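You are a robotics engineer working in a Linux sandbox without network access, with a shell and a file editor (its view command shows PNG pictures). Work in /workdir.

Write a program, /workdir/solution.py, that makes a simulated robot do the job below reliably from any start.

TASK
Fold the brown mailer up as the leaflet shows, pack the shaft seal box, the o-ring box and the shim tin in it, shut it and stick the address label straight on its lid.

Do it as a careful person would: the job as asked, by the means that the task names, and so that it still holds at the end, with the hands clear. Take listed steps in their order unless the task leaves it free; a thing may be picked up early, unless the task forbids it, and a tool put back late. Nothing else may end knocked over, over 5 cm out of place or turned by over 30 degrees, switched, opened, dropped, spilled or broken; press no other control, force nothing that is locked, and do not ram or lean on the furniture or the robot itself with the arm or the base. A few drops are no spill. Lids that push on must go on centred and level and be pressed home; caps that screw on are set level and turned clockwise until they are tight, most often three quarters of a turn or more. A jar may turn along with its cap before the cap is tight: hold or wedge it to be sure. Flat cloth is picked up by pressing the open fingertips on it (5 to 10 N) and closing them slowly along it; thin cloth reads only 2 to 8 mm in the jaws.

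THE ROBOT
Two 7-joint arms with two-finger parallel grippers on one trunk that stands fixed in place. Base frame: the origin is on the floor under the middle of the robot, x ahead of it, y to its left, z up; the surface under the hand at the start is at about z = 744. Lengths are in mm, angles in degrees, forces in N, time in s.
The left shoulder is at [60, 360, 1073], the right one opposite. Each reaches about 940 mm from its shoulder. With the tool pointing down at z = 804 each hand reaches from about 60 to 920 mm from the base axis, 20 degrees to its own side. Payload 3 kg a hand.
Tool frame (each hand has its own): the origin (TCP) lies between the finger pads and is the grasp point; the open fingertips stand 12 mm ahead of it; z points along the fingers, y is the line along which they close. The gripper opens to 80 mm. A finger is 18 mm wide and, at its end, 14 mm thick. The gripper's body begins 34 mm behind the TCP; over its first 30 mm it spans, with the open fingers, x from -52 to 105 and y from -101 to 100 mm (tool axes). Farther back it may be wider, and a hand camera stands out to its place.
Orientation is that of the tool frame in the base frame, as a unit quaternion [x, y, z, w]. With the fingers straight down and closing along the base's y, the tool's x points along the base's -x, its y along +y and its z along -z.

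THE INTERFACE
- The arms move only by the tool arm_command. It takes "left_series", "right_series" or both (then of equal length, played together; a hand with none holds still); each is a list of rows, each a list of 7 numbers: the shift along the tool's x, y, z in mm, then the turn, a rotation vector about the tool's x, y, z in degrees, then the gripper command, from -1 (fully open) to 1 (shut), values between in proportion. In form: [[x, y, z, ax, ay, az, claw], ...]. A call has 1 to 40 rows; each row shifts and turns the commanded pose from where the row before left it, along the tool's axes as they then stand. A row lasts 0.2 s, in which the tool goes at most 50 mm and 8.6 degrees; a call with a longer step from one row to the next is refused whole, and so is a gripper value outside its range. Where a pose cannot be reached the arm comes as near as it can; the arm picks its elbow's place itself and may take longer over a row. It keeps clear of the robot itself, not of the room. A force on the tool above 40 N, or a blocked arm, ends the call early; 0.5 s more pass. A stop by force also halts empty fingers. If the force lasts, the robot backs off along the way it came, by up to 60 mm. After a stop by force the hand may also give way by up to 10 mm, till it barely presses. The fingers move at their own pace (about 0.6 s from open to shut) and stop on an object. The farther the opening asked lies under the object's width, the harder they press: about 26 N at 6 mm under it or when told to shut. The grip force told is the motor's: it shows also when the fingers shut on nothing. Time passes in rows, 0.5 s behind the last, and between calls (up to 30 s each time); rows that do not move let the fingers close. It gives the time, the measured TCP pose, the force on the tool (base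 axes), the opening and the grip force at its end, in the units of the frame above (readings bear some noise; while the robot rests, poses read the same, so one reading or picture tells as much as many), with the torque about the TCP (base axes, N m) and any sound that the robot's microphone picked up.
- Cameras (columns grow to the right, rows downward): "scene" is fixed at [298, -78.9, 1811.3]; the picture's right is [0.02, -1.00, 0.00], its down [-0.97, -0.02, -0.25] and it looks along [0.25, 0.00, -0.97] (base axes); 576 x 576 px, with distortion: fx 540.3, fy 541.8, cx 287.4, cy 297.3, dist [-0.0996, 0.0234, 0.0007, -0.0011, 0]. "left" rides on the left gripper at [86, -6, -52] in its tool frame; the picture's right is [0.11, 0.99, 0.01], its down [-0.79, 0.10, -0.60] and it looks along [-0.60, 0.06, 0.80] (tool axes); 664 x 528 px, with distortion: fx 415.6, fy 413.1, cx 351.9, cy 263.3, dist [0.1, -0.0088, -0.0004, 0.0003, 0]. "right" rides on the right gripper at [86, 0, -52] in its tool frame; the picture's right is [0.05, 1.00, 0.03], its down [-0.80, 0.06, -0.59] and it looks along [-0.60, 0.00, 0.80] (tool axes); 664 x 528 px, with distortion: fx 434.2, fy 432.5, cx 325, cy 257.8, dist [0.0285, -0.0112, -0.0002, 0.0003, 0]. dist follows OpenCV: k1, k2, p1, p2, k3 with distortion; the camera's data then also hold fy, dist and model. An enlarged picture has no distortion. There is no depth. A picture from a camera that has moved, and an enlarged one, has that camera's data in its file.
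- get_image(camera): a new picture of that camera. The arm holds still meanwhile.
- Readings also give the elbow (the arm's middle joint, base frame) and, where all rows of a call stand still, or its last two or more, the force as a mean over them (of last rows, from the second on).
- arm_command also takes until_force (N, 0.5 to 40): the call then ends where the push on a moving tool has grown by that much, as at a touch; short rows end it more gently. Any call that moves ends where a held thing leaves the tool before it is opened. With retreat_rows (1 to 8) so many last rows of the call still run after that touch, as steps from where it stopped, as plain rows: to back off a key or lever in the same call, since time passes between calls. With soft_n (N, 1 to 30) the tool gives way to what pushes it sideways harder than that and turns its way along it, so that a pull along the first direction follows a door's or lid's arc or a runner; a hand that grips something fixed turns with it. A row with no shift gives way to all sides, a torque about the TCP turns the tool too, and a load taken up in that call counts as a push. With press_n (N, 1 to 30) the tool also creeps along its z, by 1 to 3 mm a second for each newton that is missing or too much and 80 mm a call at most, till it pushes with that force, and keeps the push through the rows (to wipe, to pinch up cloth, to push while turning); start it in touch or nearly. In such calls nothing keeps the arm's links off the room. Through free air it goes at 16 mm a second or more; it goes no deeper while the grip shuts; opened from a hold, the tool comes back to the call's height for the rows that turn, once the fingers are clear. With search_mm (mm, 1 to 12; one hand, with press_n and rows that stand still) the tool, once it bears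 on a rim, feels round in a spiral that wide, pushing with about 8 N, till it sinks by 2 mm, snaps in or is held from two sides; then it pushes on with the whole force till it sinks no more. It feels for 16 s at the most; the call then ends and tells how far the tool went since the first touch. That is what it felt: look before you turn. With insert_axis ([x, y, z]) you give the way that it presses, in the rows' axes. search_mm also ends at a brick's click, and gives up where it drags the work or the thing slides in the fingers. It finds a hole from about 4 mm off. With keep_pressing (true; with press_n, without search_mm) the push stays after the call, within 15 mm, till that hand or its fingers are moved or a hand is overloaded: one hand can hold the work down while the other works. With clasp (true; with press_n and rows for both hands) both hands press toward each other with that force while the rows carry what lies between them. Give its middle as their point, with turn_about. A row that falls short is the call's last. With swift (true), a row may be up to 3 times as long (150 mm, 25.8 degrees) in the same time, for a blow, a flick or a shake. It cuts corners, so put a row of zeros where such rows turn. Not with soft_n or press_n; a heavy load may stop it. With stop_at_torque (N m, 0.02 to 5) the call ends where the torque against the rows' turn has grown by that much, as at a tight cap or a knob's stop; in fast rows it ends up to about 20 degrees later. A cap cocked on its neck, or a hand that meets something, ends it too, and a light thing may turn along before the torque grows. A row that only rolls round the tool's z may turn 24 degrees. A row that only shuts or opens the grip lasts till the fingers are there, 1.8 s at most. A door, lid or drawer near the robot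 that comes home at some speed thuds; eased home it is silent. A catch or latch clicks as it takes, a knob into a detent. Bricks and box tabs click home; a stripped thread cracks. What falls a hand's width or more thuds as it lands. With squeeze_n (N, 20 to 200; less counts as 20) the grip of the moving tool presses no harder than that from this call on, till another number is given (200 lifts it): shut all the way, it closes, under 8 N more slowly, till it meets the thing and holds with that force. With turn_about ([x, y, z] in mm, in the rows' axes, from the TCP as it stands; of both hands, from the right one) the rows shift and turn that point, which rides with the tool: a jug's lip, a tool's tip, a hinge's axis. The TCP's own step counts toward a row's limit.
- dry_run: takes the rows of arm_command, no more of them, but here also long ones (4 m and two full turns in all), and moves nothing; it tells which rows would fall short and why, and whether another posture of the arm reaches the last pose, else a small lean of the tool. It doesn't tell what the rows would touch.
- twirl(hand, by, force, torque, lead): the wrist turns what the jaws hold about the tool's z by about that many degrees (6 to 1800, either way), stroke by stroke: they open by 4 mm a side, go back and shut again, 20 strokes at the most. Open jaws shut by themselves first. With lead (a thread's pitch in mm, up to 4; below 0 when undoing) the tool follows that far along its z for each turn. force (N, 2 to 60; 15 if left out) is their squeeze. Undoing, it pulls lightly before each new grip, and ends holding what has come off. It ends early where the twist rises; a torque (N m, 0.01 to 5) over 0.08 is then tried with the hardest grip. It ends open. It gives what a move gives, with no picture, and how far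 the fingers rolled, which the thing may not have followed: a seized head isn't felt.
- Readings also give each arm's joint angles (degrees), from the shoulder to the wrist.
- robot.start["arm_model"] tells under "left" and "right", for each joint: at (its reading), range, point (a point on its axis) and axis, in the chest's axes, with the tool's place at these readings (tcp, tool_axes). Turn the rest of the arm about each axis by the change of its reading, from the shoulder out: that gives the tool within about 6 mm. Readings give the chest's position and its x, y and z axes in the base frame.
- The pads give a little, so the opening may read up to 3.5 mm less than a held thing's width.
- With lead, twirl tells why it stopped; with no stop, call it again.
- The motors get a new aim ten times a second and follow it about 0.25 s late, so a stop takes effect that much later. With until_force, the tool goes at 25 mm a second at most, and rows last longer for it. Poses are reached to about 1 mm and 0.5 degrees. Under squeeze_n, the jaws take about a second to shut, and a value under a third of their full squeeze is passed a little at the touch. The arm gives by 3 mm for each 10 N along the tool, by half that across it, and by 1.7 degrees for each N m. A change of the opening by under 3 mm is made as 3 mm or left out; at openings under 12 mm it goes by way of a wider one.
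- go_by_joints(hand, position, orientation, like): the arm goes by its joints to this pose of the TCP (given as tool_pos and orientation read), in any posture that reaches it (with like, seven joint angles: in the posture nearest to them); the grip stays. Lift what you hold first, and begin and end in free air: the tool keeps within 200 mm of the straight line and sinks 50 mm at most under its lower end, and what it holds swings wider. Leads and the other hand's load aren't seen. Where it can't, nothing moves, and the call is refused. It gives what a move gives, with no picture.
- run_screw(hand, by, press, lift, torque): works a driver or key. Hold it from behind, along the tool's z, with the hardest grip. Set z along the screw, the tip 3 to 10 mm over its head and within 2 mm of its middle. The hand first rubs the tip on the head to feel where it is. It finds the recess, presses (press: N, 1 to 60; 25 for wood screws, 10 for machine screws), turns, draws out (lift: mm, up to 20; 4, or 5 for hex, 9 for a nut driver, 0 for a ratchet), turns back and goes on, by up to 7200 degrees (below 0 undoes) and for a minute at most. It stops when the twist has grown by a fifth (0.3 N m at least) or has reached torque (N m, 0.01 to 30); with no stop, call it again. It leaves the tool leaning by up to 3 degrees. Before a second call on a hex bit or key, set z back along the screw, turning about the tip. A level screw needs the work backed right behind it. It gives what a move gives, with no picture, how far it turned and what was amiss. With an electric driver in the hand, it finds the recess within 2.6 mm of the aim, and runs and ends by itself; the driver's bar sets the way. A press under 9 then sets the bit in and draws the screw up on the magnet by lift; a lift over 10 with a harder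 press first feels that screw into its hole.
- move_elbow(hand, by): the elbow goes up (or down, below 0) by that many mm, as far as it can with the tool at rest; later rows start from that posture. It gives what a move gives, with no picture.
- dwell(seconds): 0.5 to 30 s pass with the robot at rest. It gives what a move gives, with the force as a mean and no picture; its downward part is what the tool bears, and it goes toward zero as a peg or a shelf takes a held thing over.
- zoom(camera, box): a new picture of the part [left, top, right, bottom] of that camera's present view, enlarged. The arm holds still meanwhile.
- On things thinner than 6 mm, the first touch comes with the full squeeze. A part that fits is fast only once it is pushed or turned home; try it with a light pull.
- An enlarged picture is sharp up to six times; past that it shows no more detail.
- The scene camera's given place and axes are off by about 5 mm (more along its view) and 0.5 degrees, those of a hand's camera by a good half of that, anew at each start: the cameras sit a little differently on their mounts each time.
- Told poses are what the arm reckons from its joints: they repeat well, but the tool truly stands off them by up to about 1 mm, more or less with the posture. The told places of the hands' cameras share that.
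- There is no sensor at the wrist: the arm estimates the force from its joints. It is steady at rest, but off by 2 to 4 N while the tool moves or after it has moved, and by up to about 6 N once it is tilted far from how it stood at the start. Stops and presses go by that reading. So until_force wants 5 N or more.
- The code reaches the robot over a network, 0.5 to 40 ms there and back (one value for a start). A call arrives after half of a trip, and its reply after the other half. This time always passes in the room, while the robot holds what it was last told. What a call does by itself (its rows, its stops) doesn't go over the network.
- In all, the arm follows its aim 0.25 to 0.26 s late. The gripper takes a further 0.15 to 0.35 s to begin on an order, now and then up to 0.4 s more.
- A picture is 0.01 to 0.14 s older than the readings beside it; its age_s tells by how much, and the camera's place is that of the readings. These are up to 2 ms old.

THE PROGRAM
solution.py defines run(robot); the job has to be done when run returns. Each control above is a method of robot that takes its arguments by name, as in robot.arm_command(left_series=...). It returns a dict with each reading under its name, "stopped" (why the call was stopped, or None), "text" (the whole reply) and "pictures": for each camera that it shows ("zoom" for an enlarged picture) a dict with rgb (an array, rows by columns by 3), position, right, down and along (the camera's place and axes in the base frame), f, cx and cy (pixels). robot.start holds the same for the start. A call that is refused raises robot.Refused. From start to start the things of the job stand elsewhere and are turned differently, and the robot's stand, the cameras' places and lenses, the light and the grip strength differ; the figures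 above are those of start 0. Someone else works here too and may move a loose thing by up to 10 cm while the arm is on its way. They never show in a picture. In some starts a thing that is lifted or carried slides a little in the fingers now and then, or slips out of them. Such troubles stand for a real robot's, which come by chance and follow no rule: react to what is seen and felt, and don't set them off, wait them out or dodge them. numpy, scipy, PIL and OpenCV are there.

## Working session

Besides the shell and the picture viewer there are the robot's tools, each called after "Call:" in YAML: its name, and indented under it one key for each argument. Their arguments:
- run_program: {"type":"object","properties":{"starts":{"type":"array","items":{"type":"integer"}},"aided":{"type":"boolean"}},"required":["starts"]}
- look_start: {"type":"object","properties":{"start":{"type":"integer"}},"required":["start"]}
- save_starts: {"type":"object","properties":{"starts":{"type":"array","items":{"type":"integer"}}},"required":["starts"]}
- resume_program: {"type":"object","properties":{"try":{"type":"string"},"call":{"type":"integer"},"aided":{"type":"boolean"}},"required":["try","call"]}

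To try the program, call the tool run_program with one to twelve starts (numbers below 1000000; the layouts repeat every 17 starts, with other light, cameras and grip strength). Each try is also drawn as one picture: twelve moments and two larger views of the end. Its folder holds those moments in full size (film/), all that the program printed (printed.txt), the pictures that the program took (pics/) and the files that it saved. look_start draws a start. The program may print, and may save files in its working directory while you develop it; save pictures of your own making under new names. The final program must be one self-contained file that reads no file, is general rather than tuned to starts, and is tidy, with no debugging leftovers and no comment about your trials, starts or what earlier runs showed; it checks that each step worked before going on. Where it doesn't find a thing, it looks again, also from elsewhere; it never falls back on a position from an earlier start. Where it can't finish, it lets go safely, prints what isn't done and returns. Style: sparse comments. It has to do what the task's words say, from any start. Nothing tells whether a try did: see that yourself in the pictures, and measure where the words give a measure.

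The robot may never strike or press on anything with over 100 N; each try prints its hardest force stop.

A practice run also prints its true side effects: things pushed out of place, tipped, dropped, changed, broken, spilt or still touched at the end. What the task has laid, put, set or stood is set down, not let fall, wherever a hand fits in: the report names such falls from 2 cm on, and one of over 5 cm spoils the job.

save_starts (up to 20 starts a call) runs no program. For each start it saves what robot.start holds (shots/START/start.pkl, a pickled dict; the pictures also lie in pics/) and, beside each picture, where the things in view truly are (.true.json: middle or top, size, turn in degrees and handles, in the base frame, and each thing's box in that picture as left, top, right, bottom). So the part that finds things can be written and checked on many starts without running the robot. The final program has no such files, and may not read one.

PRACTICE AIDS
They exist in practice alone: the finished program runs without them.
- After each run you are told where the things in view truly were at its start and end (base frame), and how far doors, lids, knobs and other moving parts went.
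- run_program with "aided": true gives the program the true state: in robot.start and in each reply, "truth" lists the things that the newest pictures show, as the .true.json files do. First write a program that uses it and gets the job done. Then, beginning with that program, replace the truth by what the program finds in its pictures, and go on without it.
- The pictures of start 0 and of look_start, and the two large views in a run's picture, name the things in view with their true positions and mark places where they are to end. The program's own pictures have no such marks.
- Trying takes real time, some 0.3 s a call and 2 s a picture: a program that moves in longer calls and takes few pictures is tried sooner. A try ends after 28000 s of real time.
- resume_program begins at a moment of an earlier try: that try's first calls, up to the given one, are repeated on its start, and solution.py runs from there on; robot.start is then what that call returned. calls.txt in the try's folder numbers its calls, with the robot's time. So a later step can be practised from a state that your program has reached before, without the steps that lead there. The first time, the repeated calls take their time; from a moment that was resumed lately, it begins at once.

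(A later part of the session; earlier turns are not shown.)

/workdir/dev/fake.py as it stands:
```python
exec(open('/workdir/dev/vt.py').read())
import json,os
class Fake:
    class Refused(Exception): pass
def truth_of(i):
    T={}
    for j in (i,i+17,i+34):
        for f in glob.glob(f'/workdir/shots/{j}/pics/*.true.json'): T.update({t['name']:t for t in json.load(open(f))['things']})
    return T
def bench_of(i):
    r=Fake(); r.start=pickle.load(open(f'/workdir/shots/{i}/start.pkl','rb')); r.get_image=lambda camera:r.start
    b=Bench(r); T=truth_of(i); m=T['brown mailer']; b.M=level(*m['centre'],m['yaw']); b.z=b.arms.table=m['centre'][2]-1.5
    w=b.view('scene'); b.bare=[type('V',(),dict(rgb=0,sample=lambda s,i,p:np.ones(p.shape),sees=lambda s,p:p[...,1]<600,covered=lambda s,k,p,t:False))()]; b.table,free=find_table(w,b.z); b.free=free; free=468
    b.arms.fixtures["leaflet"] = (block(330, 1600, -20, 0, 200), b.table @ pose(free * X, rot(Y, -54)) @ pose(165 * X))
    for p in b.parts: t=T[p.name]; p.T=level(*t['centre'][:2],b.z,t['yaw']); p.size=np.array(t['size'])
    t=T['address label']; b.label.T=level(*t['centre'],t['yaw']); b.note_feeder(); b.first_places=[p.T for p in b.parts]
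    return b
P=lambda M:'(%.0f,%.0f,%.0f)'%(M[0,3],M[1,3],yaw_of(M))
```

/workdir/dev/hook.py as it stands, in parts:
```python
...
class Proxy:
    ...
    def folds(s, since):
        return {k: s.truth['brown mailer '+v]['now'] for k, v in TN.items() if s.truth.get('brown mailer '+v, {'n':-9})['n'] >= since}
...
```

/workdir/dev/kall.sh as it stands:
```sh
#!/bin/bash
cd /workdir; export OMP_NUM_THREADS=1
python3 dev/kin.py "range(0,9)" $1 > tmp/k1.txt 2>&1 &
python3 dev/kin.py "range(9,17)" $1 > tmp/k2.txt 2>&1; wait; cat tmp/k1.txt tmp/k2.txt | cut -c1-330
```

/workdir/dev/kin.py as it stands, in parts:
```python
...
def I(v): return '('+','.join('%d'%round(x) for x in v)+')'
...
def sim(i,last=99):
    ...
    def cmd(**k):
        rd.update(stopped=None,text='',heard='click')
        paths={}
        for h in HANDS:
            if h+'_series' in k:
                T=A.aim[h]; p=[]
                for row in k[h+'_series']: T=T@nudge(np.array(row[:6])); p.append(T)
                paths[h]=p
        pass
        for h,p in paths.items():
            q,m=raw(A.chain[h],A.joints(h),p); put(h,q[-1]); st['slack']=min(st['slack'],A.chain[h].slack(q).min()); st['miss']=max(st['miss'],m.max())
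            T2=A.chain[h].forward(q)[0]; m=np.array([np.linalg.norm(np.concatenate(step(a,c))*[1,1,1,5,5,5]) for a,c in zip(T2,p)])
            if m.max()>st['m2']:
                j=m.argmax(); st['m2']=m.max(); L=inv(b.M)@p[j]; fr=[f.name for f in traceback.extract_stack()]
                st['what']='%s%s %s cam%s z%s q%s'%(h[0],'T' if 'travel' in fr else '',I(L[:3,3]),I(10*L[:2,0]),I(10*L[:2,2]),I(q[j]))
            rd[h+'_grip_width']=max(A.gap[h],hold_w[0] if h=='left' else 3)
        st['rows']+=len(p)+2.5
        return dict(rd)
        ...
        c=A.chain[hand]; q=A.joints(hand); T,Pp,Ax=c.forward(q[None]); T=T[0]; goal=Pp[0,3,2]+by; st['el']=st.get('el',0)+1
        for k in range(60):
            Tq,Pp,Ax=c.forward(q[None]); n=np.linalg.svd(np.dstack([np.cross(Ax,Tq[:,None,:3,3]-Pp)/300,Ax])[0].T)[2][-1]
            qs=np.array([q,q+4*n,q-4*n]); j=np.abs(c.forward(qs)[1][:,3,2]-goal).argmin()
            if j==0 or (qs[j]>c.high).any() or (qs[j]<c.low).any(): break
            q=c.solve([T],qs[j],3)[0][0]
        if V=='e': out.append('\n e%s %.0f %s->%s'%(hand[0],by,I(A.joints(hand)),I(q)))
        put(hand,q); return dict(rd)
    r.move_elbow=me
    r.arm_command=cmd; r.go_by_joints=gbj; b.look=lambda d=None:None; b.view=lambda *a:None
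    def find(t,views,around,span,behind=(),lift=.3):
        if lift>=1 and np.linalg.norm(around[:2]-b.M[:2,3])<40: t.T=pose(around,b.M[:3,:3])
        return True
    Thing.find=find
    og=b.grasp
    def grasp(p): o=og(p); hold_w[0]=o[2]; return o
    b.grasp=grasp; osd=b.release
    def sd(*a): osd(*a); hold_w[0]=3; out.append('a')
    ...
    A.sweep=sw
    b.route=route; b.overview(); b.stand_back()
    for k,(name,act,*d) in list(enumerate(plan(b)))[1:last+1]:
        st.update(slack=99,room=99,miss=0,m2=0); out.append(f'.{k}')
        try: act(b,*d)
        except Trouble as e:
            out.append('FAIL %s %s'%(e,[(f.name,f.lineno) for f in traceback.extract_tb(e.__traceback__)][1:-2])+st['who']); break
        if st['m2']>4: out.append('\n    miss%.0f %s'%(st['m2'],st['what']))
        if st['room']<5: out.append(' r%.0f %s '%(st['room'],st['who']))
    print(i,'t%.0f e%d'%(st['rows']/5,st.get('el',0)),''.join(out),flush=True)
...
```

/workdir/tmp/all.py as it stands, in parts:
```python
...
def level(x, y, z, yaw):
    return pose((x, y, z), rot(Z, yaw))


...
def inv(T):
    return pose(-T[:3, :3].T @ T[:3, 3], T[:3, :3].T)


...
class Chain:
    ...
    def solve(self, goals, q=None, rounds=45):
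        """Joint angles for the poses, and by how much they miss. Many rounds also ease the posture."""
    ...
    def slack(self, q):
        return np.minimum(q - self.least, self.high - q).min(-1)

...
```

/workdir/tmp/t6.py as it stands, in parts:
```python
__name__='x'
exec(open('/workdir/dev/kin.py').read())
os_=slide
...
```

View /workdir/tmp/a.png

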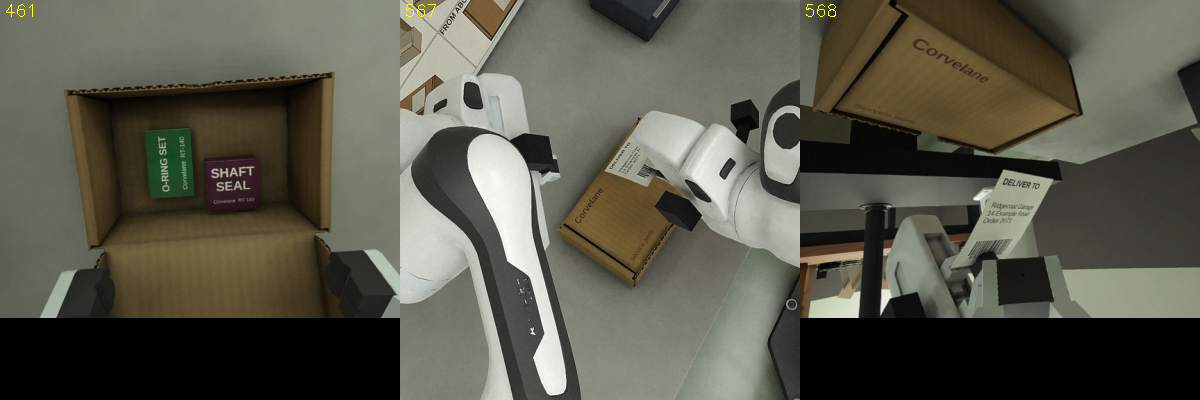

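```bash
cd /workdir && dev/ed <<'EOF'
@@@
        angles, misses, pauses = [], [], []
...
            angles.append(q)
===
        angles, misses, pauses, limit = [], [], [], 16
        for row, T in enumerate(path):
            (q,), (miss,) = self.solve([T], q, 3)
            if self.slack(q) < limit:
                (eased,), (error,) = self.solve([T], q, 30)
                if self.slack(eased) > self.slack(q) + 3:
                    q, miss = eased, error
                    pauses.append(row)
                limit = min(16, self.slack(q) - 2)
            angles.append(q)
@@@
            cost += ((16 - self.chain[h].slack(q)).clip(0) / 4) ** 2
===
            cost += ((20 - self.chain[h].slack(q)).clip(0) / 3) ** 2
@@@
min(chain.slack(postures[0]), 14) and
===
min(chain.slack(postures[0]) - 12, 14) and
EOF
python3 - <<'EOF'
s=open('/workdir/dev/kin.py').read()
s=s.replace("b.look=lambda d=None:None;","b.look=look;").replace("    r.move_elbow=me","""    rng=np.random.default_rng(i+int(os.environ.get('SEED',0))*100)
    def look(): b.M=b.M@level(*rng.normal(0,1.5,2),0,rng.normal(0,.5)); b.folds['front']+=rng.normal(0,1)*(60<b.folds['front']<80)
    r.move_elbow=me""")
s=s.replace("st['slack']=min(st['slack'],A.chain[h].slack(q).min());","sl=A.chain[h].slack(q); j=sl.argmin(); L=inv(b.M)@p[j]\n            if sl[j]<st['slack']: st['slack']=sl[j]; st['sw']='%s%s%s z%s q%s M%s'%(h[0],'T'*('travel' in [f.name for f in traceback.extract_stack()]),I(L[:3,3]),I(10*L[:2,2]),I(q[j]),P(b.M))\n           ")
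s=s.replace("        if st['room']<5:","        elif st['slack']<3: out.append('\\n    sl %s'%st['sw'])\n        if st['room']<5:")
s=s.replace("o[1]>12","o[1]>25")
open('/workdir/dev/kin.py','w').write(s)
EOF
timeout 570 dev/kall.sh
```

```text
0 t643 e31 JJ.1.2a.3.4a.5.6.7.8a.9a.10a.11.12
1 t719 e34 J.1aaa.2 c38(440,130,-90)aa LEFT12 .3a
    sl lT(-153,-55,253) z(3,0) q(-119,67,123,173,-53,51,-6) M(470,131,-60).4.5.6.7.8a.9a.10a.11.12
    sl rT(287,-113,221) z(0,0) q(-126,70,124,173,-54,74,21) M(500,-78,-105)
2 t668 e37 J.1.2 c35(500,100,-90)a.3a.4a.5.6.7.8a.9a.10a.11.12
    miss14 rT (234,261,186) cam(2,9) z(-9,-1) q(-53,75,67,119,-109,1,-42)
3 t719 e44 JJ.1 c32(357,-7,-86)aa
    sl rT(221,-18,207) z(-2,0) q(-99,71,118,174,-58,65,-19) M(359,19,-106) r0 feeder17l(-165,84,14)r(165,-84,14) .2 c97(410,70,-90) c32(440,250,-90) c32(440,250,-90)a.3J
    sl l(-84,-90,110) z(3,3) q(-88,17,62,157,-135,-15,16) M(445,253,-90).4.5.6.7.8a.9a.10a.11.12
4 t204 e26 JJ.1
    sl lT(-208,-12,244) z(3,1) q(-105,71,119,173,-61,57,-10) M(368,-8,-80).2 c82(410,100,-90) c42(410,100,-75) c42(410,100,-75)aaa
    miss4 rT (148,-77,220) cam(9,-1) z(-3,2) q(-103,62,112,174,-66,41,-23).3FAIL a pose is out of reach [('fold_side', 1581), ('take', 1450), ('play', 1439), ('travel', 1272), ('go', 413)]stand23Tl(-292,58,322)r(266,-93,322)
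5 t661 e29 JJ.1aaa.2 c34(470,10,-90).3
    miss4 lT (-113,-86,139) cam(-9,1) z(3,3) q(-131,61,86,174,-83,36,-55).4.5.6.7.8a.9a.10a.11.12
6 t644 e31 JJ.1aJ
    sl rT(55,-109,108) z(0,4) q(-59,-10,103,156,-71,9,24) M(455,-6,-89).2 c34(470,130,-90)a.3
    sl lT(-153,-58,253) z(3,0) q(-106,69,125,173,-56,53,10) M(443,72,-60).4.5.6.7.8a.9a.10a.11.12
7 t191 e9 JJ.1aa.2 c65(470,160,-90).3FAIL a pose is out of reach [('fold_side', 1581), ('take', 1450), ('play', 1439), ('travel', 1272), ('go', 413)]stand23Tl(-285,-27,322)r(293,-6,322)
8 t656 e38 J.1 c54(413,98,-73)aa.2 c42(470,130,-90) c27(440,220,-90) c27(440,220,-90).3
    sl lT(-84,-84,112) z(3,2) q(-113,32,84,173,-69,9,-55) M(445,222,-92) r-6 feeder6l(-61,-61,45)r(198,-104,42) .4.5.6.7.8a.9a.10a.11.12
9 t671 e30 J.1aaa.2 c28(440,130,-90)a.3.4.5.6.7.8a.9a.10a.11.12
10 t658 e26 JJ.1.2aa.3.4a.5.6.7.8a.9a.10a.11.12
11 t679 e25 JJ.1.2 c33(560,10,-90)aa LEFT12 .3a.4a LEFT12 .5.6.7.8a.9a.10a.11.12
12 t662 e28 JJ.1J
    sl rT(55,-109,108) z(0,4) q(-72,-8,131,153,-49,27,39) M(417,-27,-114).2 c28(470,130,-90)aaa
    sl rT(186,10,217) z(-4,1) q(-107,59,111,172,-70,41,-5) M(420,-25,-114).3.4.5.6.7.8a.9a.10a.11.12
13 t665 e24 JJ.1aa r1 label13l(-160,81,22)r(165,-84,22) .2a.3.4.5.6.7.8a.9a.10a.11.12
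14 t659 e30 JJ.1a.2a.3.4a.5.6.7.8a.9a.10a.11.12
15 t644 e31 J.1.2 c57(470,130,-90).3a.4a.5.6.7.8a.9a.10a.11.12
16 t642 e25 JJ.1a.2 c130(500,250,-105).3.4.5.6.7.8a.9a.10a.11.12
```

```bash
cd /workdir && wc -l src/* && cat src/a_geom.py src/b_arms.py
```

```text
  201 src/a_geom.py
  268 src/b_arms.py
  224 src/c_vision.py
  337 src/d_scripts.py
  446 src/e_bench.py
  314 src/f_job.py
 1790 total
"""Folds a roll-end mailer from its flat blank, packs three parts in it, shuts it and labels it.

Lengths are in mm and angles in degrees; poses are 4 x 4 matrices. The mailer's frame lies in the
middle of its floor panel, with x to its right, y toward the lid's hinge and z up.
"""
import re
from contextlib import contextmanager, suppress

import cv2
import numpy as np
from scipy.spatial.transform import Rotation

HANDS = ("left", "right")
OTHER = {"left": "right", "right": "left"}
OUTWARD = {"left": 1, "right": -1}
X, Y, Z = np.eye(3)


class Trouble(Exception):
    """A step went wrong; it may be tried again."""


class OutOfReach(Trouble):
    """An arm fell short of a pose."""


class Stuck(Exception):
    """The job cannot go on."""


# ---------------------------------------------------------------- geometry

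def unit(v):
    v = np.asarray(v, float)
    return v / np.linalg.norm(v, axis=-1, keepdims=True)


def cs(angle):
    return np.cos(np.radians(angle)), np.sin(np.radians(angle))


def wrap(angle, period=360):
    return (angle + period / 2) % period - period / 2


def rot(axis, angle):
    x, y, z = unit(axis)
    c, s = cs(angle)
    K = np.array([[0, -z, y], [z, 0, -x], [-y, x, 0]])
    return np.eye(3) + s * K + (1 - c) * K @ K


def pose(p=(0, 0, 0), R=np.eye(3)):
    T = np.eye(4)
    T[:3, :3], T[:3, 3] = R, p
    return T


def level(x, y, z, yaw):
    return pose((x, y, z), rot(Z, yaw))


def yaw_of(T):
    return np.degrees(np.arctan2(T[1, 0], T[0, 0]))


def hinge(point, axis, angle):
    R = rot(axis, angle)
    return pose(point - R @ point, R)


def inv(T):
    return pose(-T[:3, :3].T @ T[:3, 3], T[:3, :3].T)


def apply(T, points):
    return np.asarray(points, float) @ T[:3, :3].T + T[:3, 3]


def shift(T, x=0, y=0, z=0):
    return pose((x, y, z)) @ T


def up(T, by):
    return shift(T, z=by)


def back(T, by):
    return T @ pose(-by * Z)


def step(A, B):
    D = inv(A) @ B
    return D[:3, 3], Rotation.from_matrix(D[:3, :3]).as_rotvec(degrees=True)


def nudge(six):
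    return pose(six[:3], Rotation.from_rotvec(six[3:], degrees=True).as_matrix())


def arc(f, a, b, pitch=8):
    return [f(v) for v in np.linspace(a, b, 1 + max(1, int(np.ceil(abs(b - a) / pitch))))[1:]]


def aimed(z, x):
    z = unit(z)
    x = unit(x - z * np.dot(x, z))
    return np.column_stack([x, np.cross(z, x), z])


def hand(point, camera=(0, -1), lean=(0, 0), at=(0, 0, 12)):
    """The pose that puts the tool's point `at` on `point`, fingers down, the wrist leaning toward `lean`."""
    R = aimed(-Z, np.array([*camera, 0.0]))
    if np.any(lean):
        R = rot((-lean[1], lean[0], 0), np.hypot(*lean)) @ R
    return pose(point - R @ at, R)


class Slab:
    """A convex outline in the xy plane, extruded from z = low to high."""

    def __init__(self, outline, low, high, pitch=6):
        P = np.array(outline, float)
        P = P[cv2.convexHull(P.astype(np.float32), returnPoints=False).ravel()]
        foot, top = (np.c_[P, np.full(len(P), z)] for z in (low, high))
        sides = unit(np.cross(np.roll(top, -1, 0) - top, Z))
        self.corners = np.vstack([foot, top])
        self.normals = np.vstack([sides, Z, -Z])
        self.offsets = (self.corners @ self.normals.T).max(0)
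        samples = []
        for i, side in enumerate(sides):
            j = (i + 1) % len(P)
            for a, b, face in ((top[i], top[j], Z), (foot[i], foot[j], -Z), (foot[i], top[i], sides[i - 1])):
                n = int(np.linalg.norm(b - a) / pitch + 0.3)
                samples += [(a + (b - a) * (k + 0.5) / n, side, face) for k in range(n)]
        self.edge, self.side, self.face = np.array(samples).transpose(1, 0, 2)

    def distance(self, points):
        return (points @ self.normals.T - self.offsets).max(-1)

    def hides(self, eye, points):
        """Which of the points lie behind the slab, as seen from the eye."""
        rate = (points - eye) @ self.normals.T + 1e-9
        t = (self.offsets - self.normals @ eye) / rate
        enter = np.where(rate < 0, t, 0).max(-1).clip(0)
        return enter < np.where(rate > 0, t, 1).min(-1).clip(max=1)


def block(length, width, low, high, pitch=3):
    return Slab([(a * length / 2, b * width / 2) for a in (-1, 1) for b in (-1, 1)], low, high, pitch)


def disc(diameter, low, high):
    return Slab(np.transpose(cs(np.arange(0, 360, 10))) * diameter / 2, low, high, 3)


# ---------------------------------------------------------------- the mailer

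def mailer_panels():
    """name: (parent, a point of the crease, the way from the crease into the panel, slab)"""
    def both(*half):
        return [(s * x, y) for x, y in half for s in (1, -1)]

    panels = {
        "floor": (None, (0, 0), (0, 1), both((93, -59), (93, 59))),
        "front": ("floor", (0, -59), (0, -1), both((90, -121.5), (90, -59))),
        "back": ("floor", (0, 59), (0, 1), both((90, 59), (90, 122))),
        "lid": ("back", (0, 122), (0, 1), both((82.3, 122), (82.3, 236.4))),
        "tuck": ("lid", (0, 236.4), (0, 1),
                 both((77, 236.4), (77, 271), (75.3, 279), (70.6, 286.2), (63.4, 291), (55, 292.6))),
    }
    ear = [(89.7, 62), (140, 62), (143.7, 66), (143.7, 104), (119, 117.5), (89.7, 119.5)]
    wing = [(82.3, 124.5), (90, 125.6), (100, 130), (109, 136.5), (118, 146), (126, 156.5), (135.3, 172),
            (135.3, 210.5), (82.3, 229.7)]
    for s in (1, -1):
        for name, parent, outline in (
                ("front ear", "front", [(x, -y) for x, y in ear]),
                ("back ear", "back", ear),
                ("wing", "lid", wing),
                ("side", "floor", [(93, -60.3), (156.2, -60.3), (156.2, 60.3), (93, 60.3)]),
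                ("rim", ("side", s), [(156.2, -56.4), (162.8, -56), (162.8, 56), (156.2, 56.4)]),
                ("liner", ("rim", s), [(162.8, -56), (222.8, -53), (222.8, 53), (162.8, 56)])):
            panels[name, s] = (parent, (s * outline[0][0], 0), (s, 0), [(s * x, y) for x, y in outline])
    return {name: (parent, np.r_[point, 0.0], np.cross(np.r_[way, 0], Z), Slab(outline, -1.5, 1.5))
            for name, (parent, point, way, outline) in panels.items()}


PANELS = mailer_panels()


def panel_frames(M, folds):
    frames = {None: M}
    for name, (parent, point, axis, _) in PANELS.items():
        angle = folds.get(name)
        frames[name] = frames[parent] @ hinge(point, axis, angle) if angle else frames[parent]
    return frames


def mailer_body(M, folds):
    frames = panel_frames(M, folds)
    return [(panel[3], frames[name]) for name, panel in PANELS.items()]


# ---------------------------------------------------------------- the arms

HAND_BALLS = np.array([(0, y, -56, 22) for y in np.linspace(-81, 81, 7)]
                      + [(0, y, -76, 29) for y in np.linspace(-72, 72, 5)]
                      + [(97, -5, -62, 22), (97, 5, -62, 22), (60, 0, -84, 14), (-38, 0, -64, 21), (0, 0, -135, 48)])
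FINGER_BALLS = np.array([(0, s * y, z, r) for s in (1, -1) for y, z, r in ((8, 3, 9), (10, -10, 11), (12, -25, 13))])


def hand_balls(tools, gap):
    balls = np.vstack([FINGER_BALLS + np.sign(FINGER_BALLS) * [0, gap / 2, 0, 0], HAND_BALLS])
    centres = balls[:, :3] @ tools[:, :3, :3].transpose(0, 2, 1) + tools[:, None, :3, 3]
    return np.dstack([centres, np.tile(balls[:, 3], (len(tools), 1))])


def clearance(balls, body):
    """For each set of balls (x, y, z, radius), its distance from a list of placed slabs."""
    least = np.full(len(balls), 999.0)
    for slab, T in body:
        least = np.minimum(least, (slab.distance(apply(inv(T), balls[..., :3])) - balls[..., 3]).min(1))
    return least


def apart(a, b):
    squares = ((a[..., :3] ** 2).sum(-1)[:, :, None] + (b[..., :3] ** 2).sum(-1)[:, None]
               - 2 * a[..., :3] @ b[..., :3].transpose(0, 2, 1))
    return (np.sqrt(squares.clip(0)) - a[:, :, None, 3] - b[:, None, :, 3]).min((1, 2))


class Chain:
    """One arm's kinematics, for many postures at once."""

    EASY = np.array([-18, 50, 57, 128, -65, 50, 10.0])
    PULL = np.array([0.05, 0.4, 0.4, 0.05, 0.3, 0.2, 0.03])

    def __init__(self, start, name):
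        model = start["arm_model"][name]
        chest = pose(start["chest position"], Rotation.from_matrix(np.transpose(start["chest axes"])).as_matrix())
        self.zero = np.array(model["at"])
        self.low, self.high = np.transpose(model["range"])
        self.least = self.low * [1, 0, 1, 1, 1, 0, 1]  # shoulder and wrist flip over at zero
        self.points, self.axes = apply(chest, model["point"]), unit(model["axis"]) @ chest[:3, :3].T
        self.tool = chest @ pose(model["tcp"], Rotation.from_matrix(np.transpose(model["tool_axes"])).as_matrix())
        self.shoulder = self.balls(self.EASY[None], 0)[:, len(HAND_BALLS) + len(FINGER_BALLS):][:, :3]

    def forward(self, q):
        turns = Rotation.from_rotvec(((q - self.zero)[..., None] * self.axes).reshape(-1, 3), degrees=True)
        turns = turns.as_matrix().reshape(-1, 7, 3, 3)
        T, points, axes = np.tile(np.eye(4), (len(q), 1, 1)), [], []
        for j in range(7):
            points.append(T[:, :3, :3] @ self.points[j] + T[:, :3, 3])
            axes.append(T[:, :3, :3] @ self.axes[j])
            T[:, :3, :3] = T[:, :3, :3] @ turns[:, j]
            T[:, :3, 3] = points[j] - T[:, :3, :3] @ self.points[j]
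        return T @ self.tool, np.stack(points, 1), np.stack(axes, 1)

    def solve(self, goals, q=None, rounds=45):
        """Joint angles for the poses, and by how much they miss. Many rounds also ease the posture."""
        goals = np.asarray(goals)
        q = np.tile(self.EASY if q is None else q, (len(goals), 1))
        for left in range(rounds, 0, -1):
            T, points, axes = self.forward(q)
            twist = Rotation.from_matrix(goals[:, :3, :3] @ T[:, :3, :3].transpose(0, 2, 1)).as_rotvec()
            error = np.c_[(goals[:, :3, 3] - T[:, :3, 3]) / 300, twist][..., None]
            Jt = np.dstack([np.cross(axes, T[:, None, :3, 3] - points) / 300, axes])
            J = Jt.transpose(0, 2, 1)
            ease = self.PULL * (self.EASY - q) + 4 * (q.clip(self.least + 22, self.high - 22) - q)
            ease = np.radians(ease)[..., None] * 0.2 * (left > 6)
            change = np.degrees(ease + Jt @ np.linalg.solve(J @ Jt + 1e-3 * np.eye(6), error - J @ ease))[..., 0]
            q = (q + change * 20 / np.abs(change).max(1, keepdims=True).clip(20)).clip(self.low, self.high)
        return q, 300 * np.linalg.norm(error, axis=(1, 2))

    def follow(self, q, path):
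        """Joint angles along the path, by how much they miss, and the rows at which the elbow has to swing."""
        angles, misses, pauses, limit = [], [], [], 16
        for row, T in enumerate(path):
            (q,), (miss,) = self.solve([T], q, 3)
            if self.slack(q) < limit:
                (eased,), (error,) = self.solve([T], q, 30)
                if self.slack(eased) > self.slack(q) + 3:
                    q, miss = eased, error
                    pauses.append(row)
                limit = min(16, self.slack(q) - 2)
            angles.append(q)
            misses.append(miss)
        return np.array(angles), np.array(misses), pauses

    def slack(self, q):
        return np.minimum(q - self.least, self.high - q).min(-1)

    def balls(self, q, gap, tools=None):
        T, P, A = self.forward(q)
        T = T if tools is None else np.asarray(tools)
        z = T[:, :3, 2]
        forearm = A[:, 4] * np.sign((A[:, 4] * (P[:, 4] - P[:, 3])).sum(1, keepdims=True))
        links = ((P[:, 0] - 200 * Z, P[:, 0], 70, 3), (P[:, 1], P[:, 2], 66, 5), (P[:, 3], P[:, 3], 68, 1),
                 (P[:, 4] - 384 * forearm, P[:, 4], 60, 8), (P[:, 4] - 30 * A[:, 5], P[:, 4] + 30 * A[:, 5], 60, 2),
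                 (T[:, :3, 3] - 242 * z, T[:, :3, 3] - 162 * z, 50, 3))
        arm = [np.dstack([np.linspace(a, b, n, axis=1), np.full((len(q), n), r)]) for a, b, r, n in links]
        return np.concatenate([hand_balls(T, gap)] + arm, 1)


class Arms:
    """Moves the hands along poses, clear of each other and of the hard things in `fixtures`."""

    def __init__(self, robot):
        self.robot, self.reading = robot, robot.start
        self.chain = {h: Chain(robot.start, h) for h in HANDS}
        self.aim = {h: self.at(h) for h in HANDS}
        self.gap = {h: min(self.width(h), 80) for h in HANDS}
        self.fixtures = {"stand": (block(330, 1000, -60, 0, 50), pose(self.chain["left"].points[0] * Z - 333 * Z))}
        self.table = 760
        self.heard = ""

    def at(self, h):
        return pose(self.reading[h + "_tool_pos"], Rotation.from_quat(self.reading[h + "_orientation"]).as_matrix())

    def joints(self, h):
        return np.array(self.reading[h + "_joint angles"], float)

    def width(self, h):
        return self.reading[h + "_grip_width"]

    def balls(self, h):
        return self.chain[h].balls(self.joints(h)[None], self.width(h), [self.at(h)])

    def sweep(self, paths):
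        """Each arm's balls along the paths, and the room left at each step."""
        balls = {h: self.balls(h) for h in HANDS}
        for h, path in paths.items():
            balls[h] = self.chain[h].balls(self.chain[h].follow(self.joints(h), path)[0], self.gap[h], path)
        room = apart(*balls.values())
        for h in paths:
            room = np.minimum(room, clearance(balls[h], self.fixtures.values()))
        return balls, room

    def split(self, ways, mm, deg):
        """Cuts ways of equal length into rows, the hands keeping time."""
        paths = {h: [self.aim[h]] for h in ways}
        count = len(next(iter(ways.values())))
        for i, (far, wide) in enumerate(zip(np.broadcast_to(mm, count), np.broadcast_to(deg, count))):
            steps = {h: np.concatenate(step(paths[h][-1], ways[h][i])) for h in ways}
            n = int(1 + max(max(np.linalg.norm(d[:3]) / far, np.linalg.norm(d[3:]) / wide) for d in steps.values()))
            for h, path in paths.items():
                path += [path[-1] @ nudge(steps[h] * (k + 1) / n) for k in range(n)]
        return {h: path[1:] for h, path in paths.items()}

    def move(self, ways, mm=45, deg=8, gap=None, rest=0, **options):
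        if gap is not None:
            self.gap.update({h: float(np.clip(gap, 0, 80)) for h in ways})
        paths = self.split(ways, mm, deg)
        balls, room = self.sweep({h: [self.aim[h]] + path for h, path in paths.items()})
        if room.min() < min(-12, room[0] - 4):
            raise Trouble("an arm has no room to move")
        low = np.min([(balls[h][..., 2] - balls[h][..., 3]).min(1) for h in paths], 0) - self.table
        tight = (np.minimum(room[1:], room[:-1]) < 35) | (low[1:] < 12)
        paths = self.split(paths, np.where(tight, 16, 49), np.where(tight, 4.1, 8.5))
        paths = {h: path + path[-1:] * rest for h, path in paths.items()}
        intended, stops = dict(self.aim), 0
        while any(paths.values()):
            count = min([self.prepare(h, path[:40]) for h, path in paths.items()])
            done = self.play({h: path[:count] for h, path in paths.items()}, options)
            intended.update({h: path[done - 1] for h, path in paths.items() if h in ways})
            paths = {h: path[done:] for h, path in paths.items()}
            if self.reading["stopped"]:
                stops += 1
                if stops > 3 or "arm" in self.reading["stopped"]:
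                    raise Trouble("an arm is blocked")
                # A stop slackens both hands: creep back to where they were, then go on.
                count = 1 + len(next(iter(paths.values())))
                pace = np.where(np.arange(count) < 3, 2.5, 49)
                paths = self.split({h: [T] + paths[h] if h in ways else [T] * count for h, T in intended.items()},
                                   pace, pace.clip(0, 8.5))

    def prepare(self, h, path):
        """Gets the elbow ready for the path and tells how many of its rows the arm can then follow."""
        _, misses, pauses = self.chain[h].follow(self.joints(h), path)
        if 0 in pauses:
            self.swing_elbow(h, path[0])
        if misses[0] > 25:
            raise OutOfReach("a pose is out of reach")
        return min([row for row in [*pauses, *np.flatnonzero(misses > 25)] if row] + [len(path)])

    def play(self, paths, options):
        """Sends one call and tells how many of its rows are done."""
        def off(h, T):
            return np.abs(np.concatenate(step(self.at(h), T))).max()

        series = {}
        for h, path in paths.items():
            series[h + "_series"] = [np.r_[np.concatenate(step(A, B)), 1 - self.gap[h] / 40].tolist()
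                                     for A, B in zip([self.aim[h]] + path, path)]
        self.note(self.robot.arm_command(**series, **options))
        if self.reading["stopped"]:
            row = re.search(r"row (\d+)", self.reading["stopped"])
            return min(max(1, int(row[1]) - 1), len(path)) if row else len(path)
        short = [h for h in paths if h + " hand out of reach" in self.reading["text"]]
        self.aim.update({h: self.at(h) if h in short else path[-1] for h, path in paths.items()})
        if any(off(h, paths[h][-1]) > 8 for h in short):
            raise OutOfReach("a pose was out of reach")
        return len(path)

    def note(self, reading):
        self.reading = reading
        self.heard += reading.get("heard") or ""
        if reading["stopped"]:
            self.aim = {h: self.at(h) for h in HANDS}

    def go(self, h, way=None, **how):
        way = self.aim[h] if way is None else way
        self.move({h: np.reshape(way, (-1, 4, 4))}, **how)

    def choose(self, h, ways, gap, body):
        """The first way that is in reach and clear of the body, else the least bad."""
        faults = []
        for way in ways:
            path = [self.aim[h]] + self.split({h: way}, 25, 8)[h]
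            q, miss, _ = self.chain[h].follow(self.joints(h), path)
            balls = self.chain[h].balls(q, gap, path)
            room = np.minimum(apart(balls, self.balls(OTHER[h])), clearance(balls, [*self.fixtures.values(), *body]))
            count = 4 * np.arange(len(room))
            wanted = np.minimum(25, np.minimum(room[0] + count, room[-1] + count[::-1]) - 5)
            faults.append(max((wanted - room).max(), miss.max() - 5))
            if faults[-1] <= 0:
                break
        return ways[int(np.argmin(faults))]

    def swing_elbow(self, h, T):
        """Moves the elbow up or down to where it is best for the nearby pose T."""
        chain = self.chain[h]
        postures = np.vstack([chain.solve([T], self.joints(h), rounds)[0] for rounds in (4, 8, 45)])
        start, first, end = chain.forward(postures)[1][:, 3, 2]
        if np.abs(postures[2] - postures[0]).max() > min(chain.slack(postures[0]) - 12, 14) and (first - start) * (end - start) > 0:
            with suppress(self.robot.Refused):
                self.note(self.robot.move_elbow(hand=h, by=float(end - start)))

    def relax(self, h, body):
        """Brings the arm into its easiest posture at the same pose; tells whether that took a move by joints."""
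        self.swing_elbow(h, self.aim[h])
        T, now = self.aim[h], self.joints(h)
        (easy,), (miss,) = self.chain[h].solve([T])
        if miss > 2 or np.abs(easy - now).max() < 25:
            return False
        balls = self.chain[h].balls(np.linspace(now, easy, 15), self.gap[h])
        room = np.minimum(apart(balls, self.balls(OTHER[h])), clearance(balls, [*self.fixtures.values(), *body]))
        if room.min() < 20 or (balls[..., 2] - balls[..., 3]).min() < self.table + 25:
            return False
        try:
            self.note(self.robot.go_by_joints(hand=h, position=T[:3, 3].tolist(), like=easy.tolist(),
                                              orientation=Rotation.from_matrix(T[:3, :3]).as_quat().tolist()))
        except self.robot.Refused:
            return False
        if self.reading["stopped"]:
            raise Trouble("an arm was stopped")
        return np.abs(self.joints(h) - now).max() > 10

    def strain(self, tools, gaps):
        """How awkward each set of hand poses is (0 is easy, 20 is hardly possible), and the arms' balls."""
        cost, balls = 0, {}
        for h, poses in tools.items():
            q, miss = self.chain[h].solve(poses, rounds=30)
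            balls[h] = self.chain[h].balls(q, gaps[h], poses)
            cost += ((20 - self.chain[h].slack(q)).clip(0) / 3) ** 2 + 10 * (miss - 1).clip(0, 10)
            cost += ((30 - clearance(balls[h], self.fixtures.values())).clip(0) / 6) ** 2
        if len(balls) > 1:
            cost += ((20 - apart(*balls.values())).clip(0) / 6) ** 2
        return cost, np.concatenate(list(balls.values()), 1)
```

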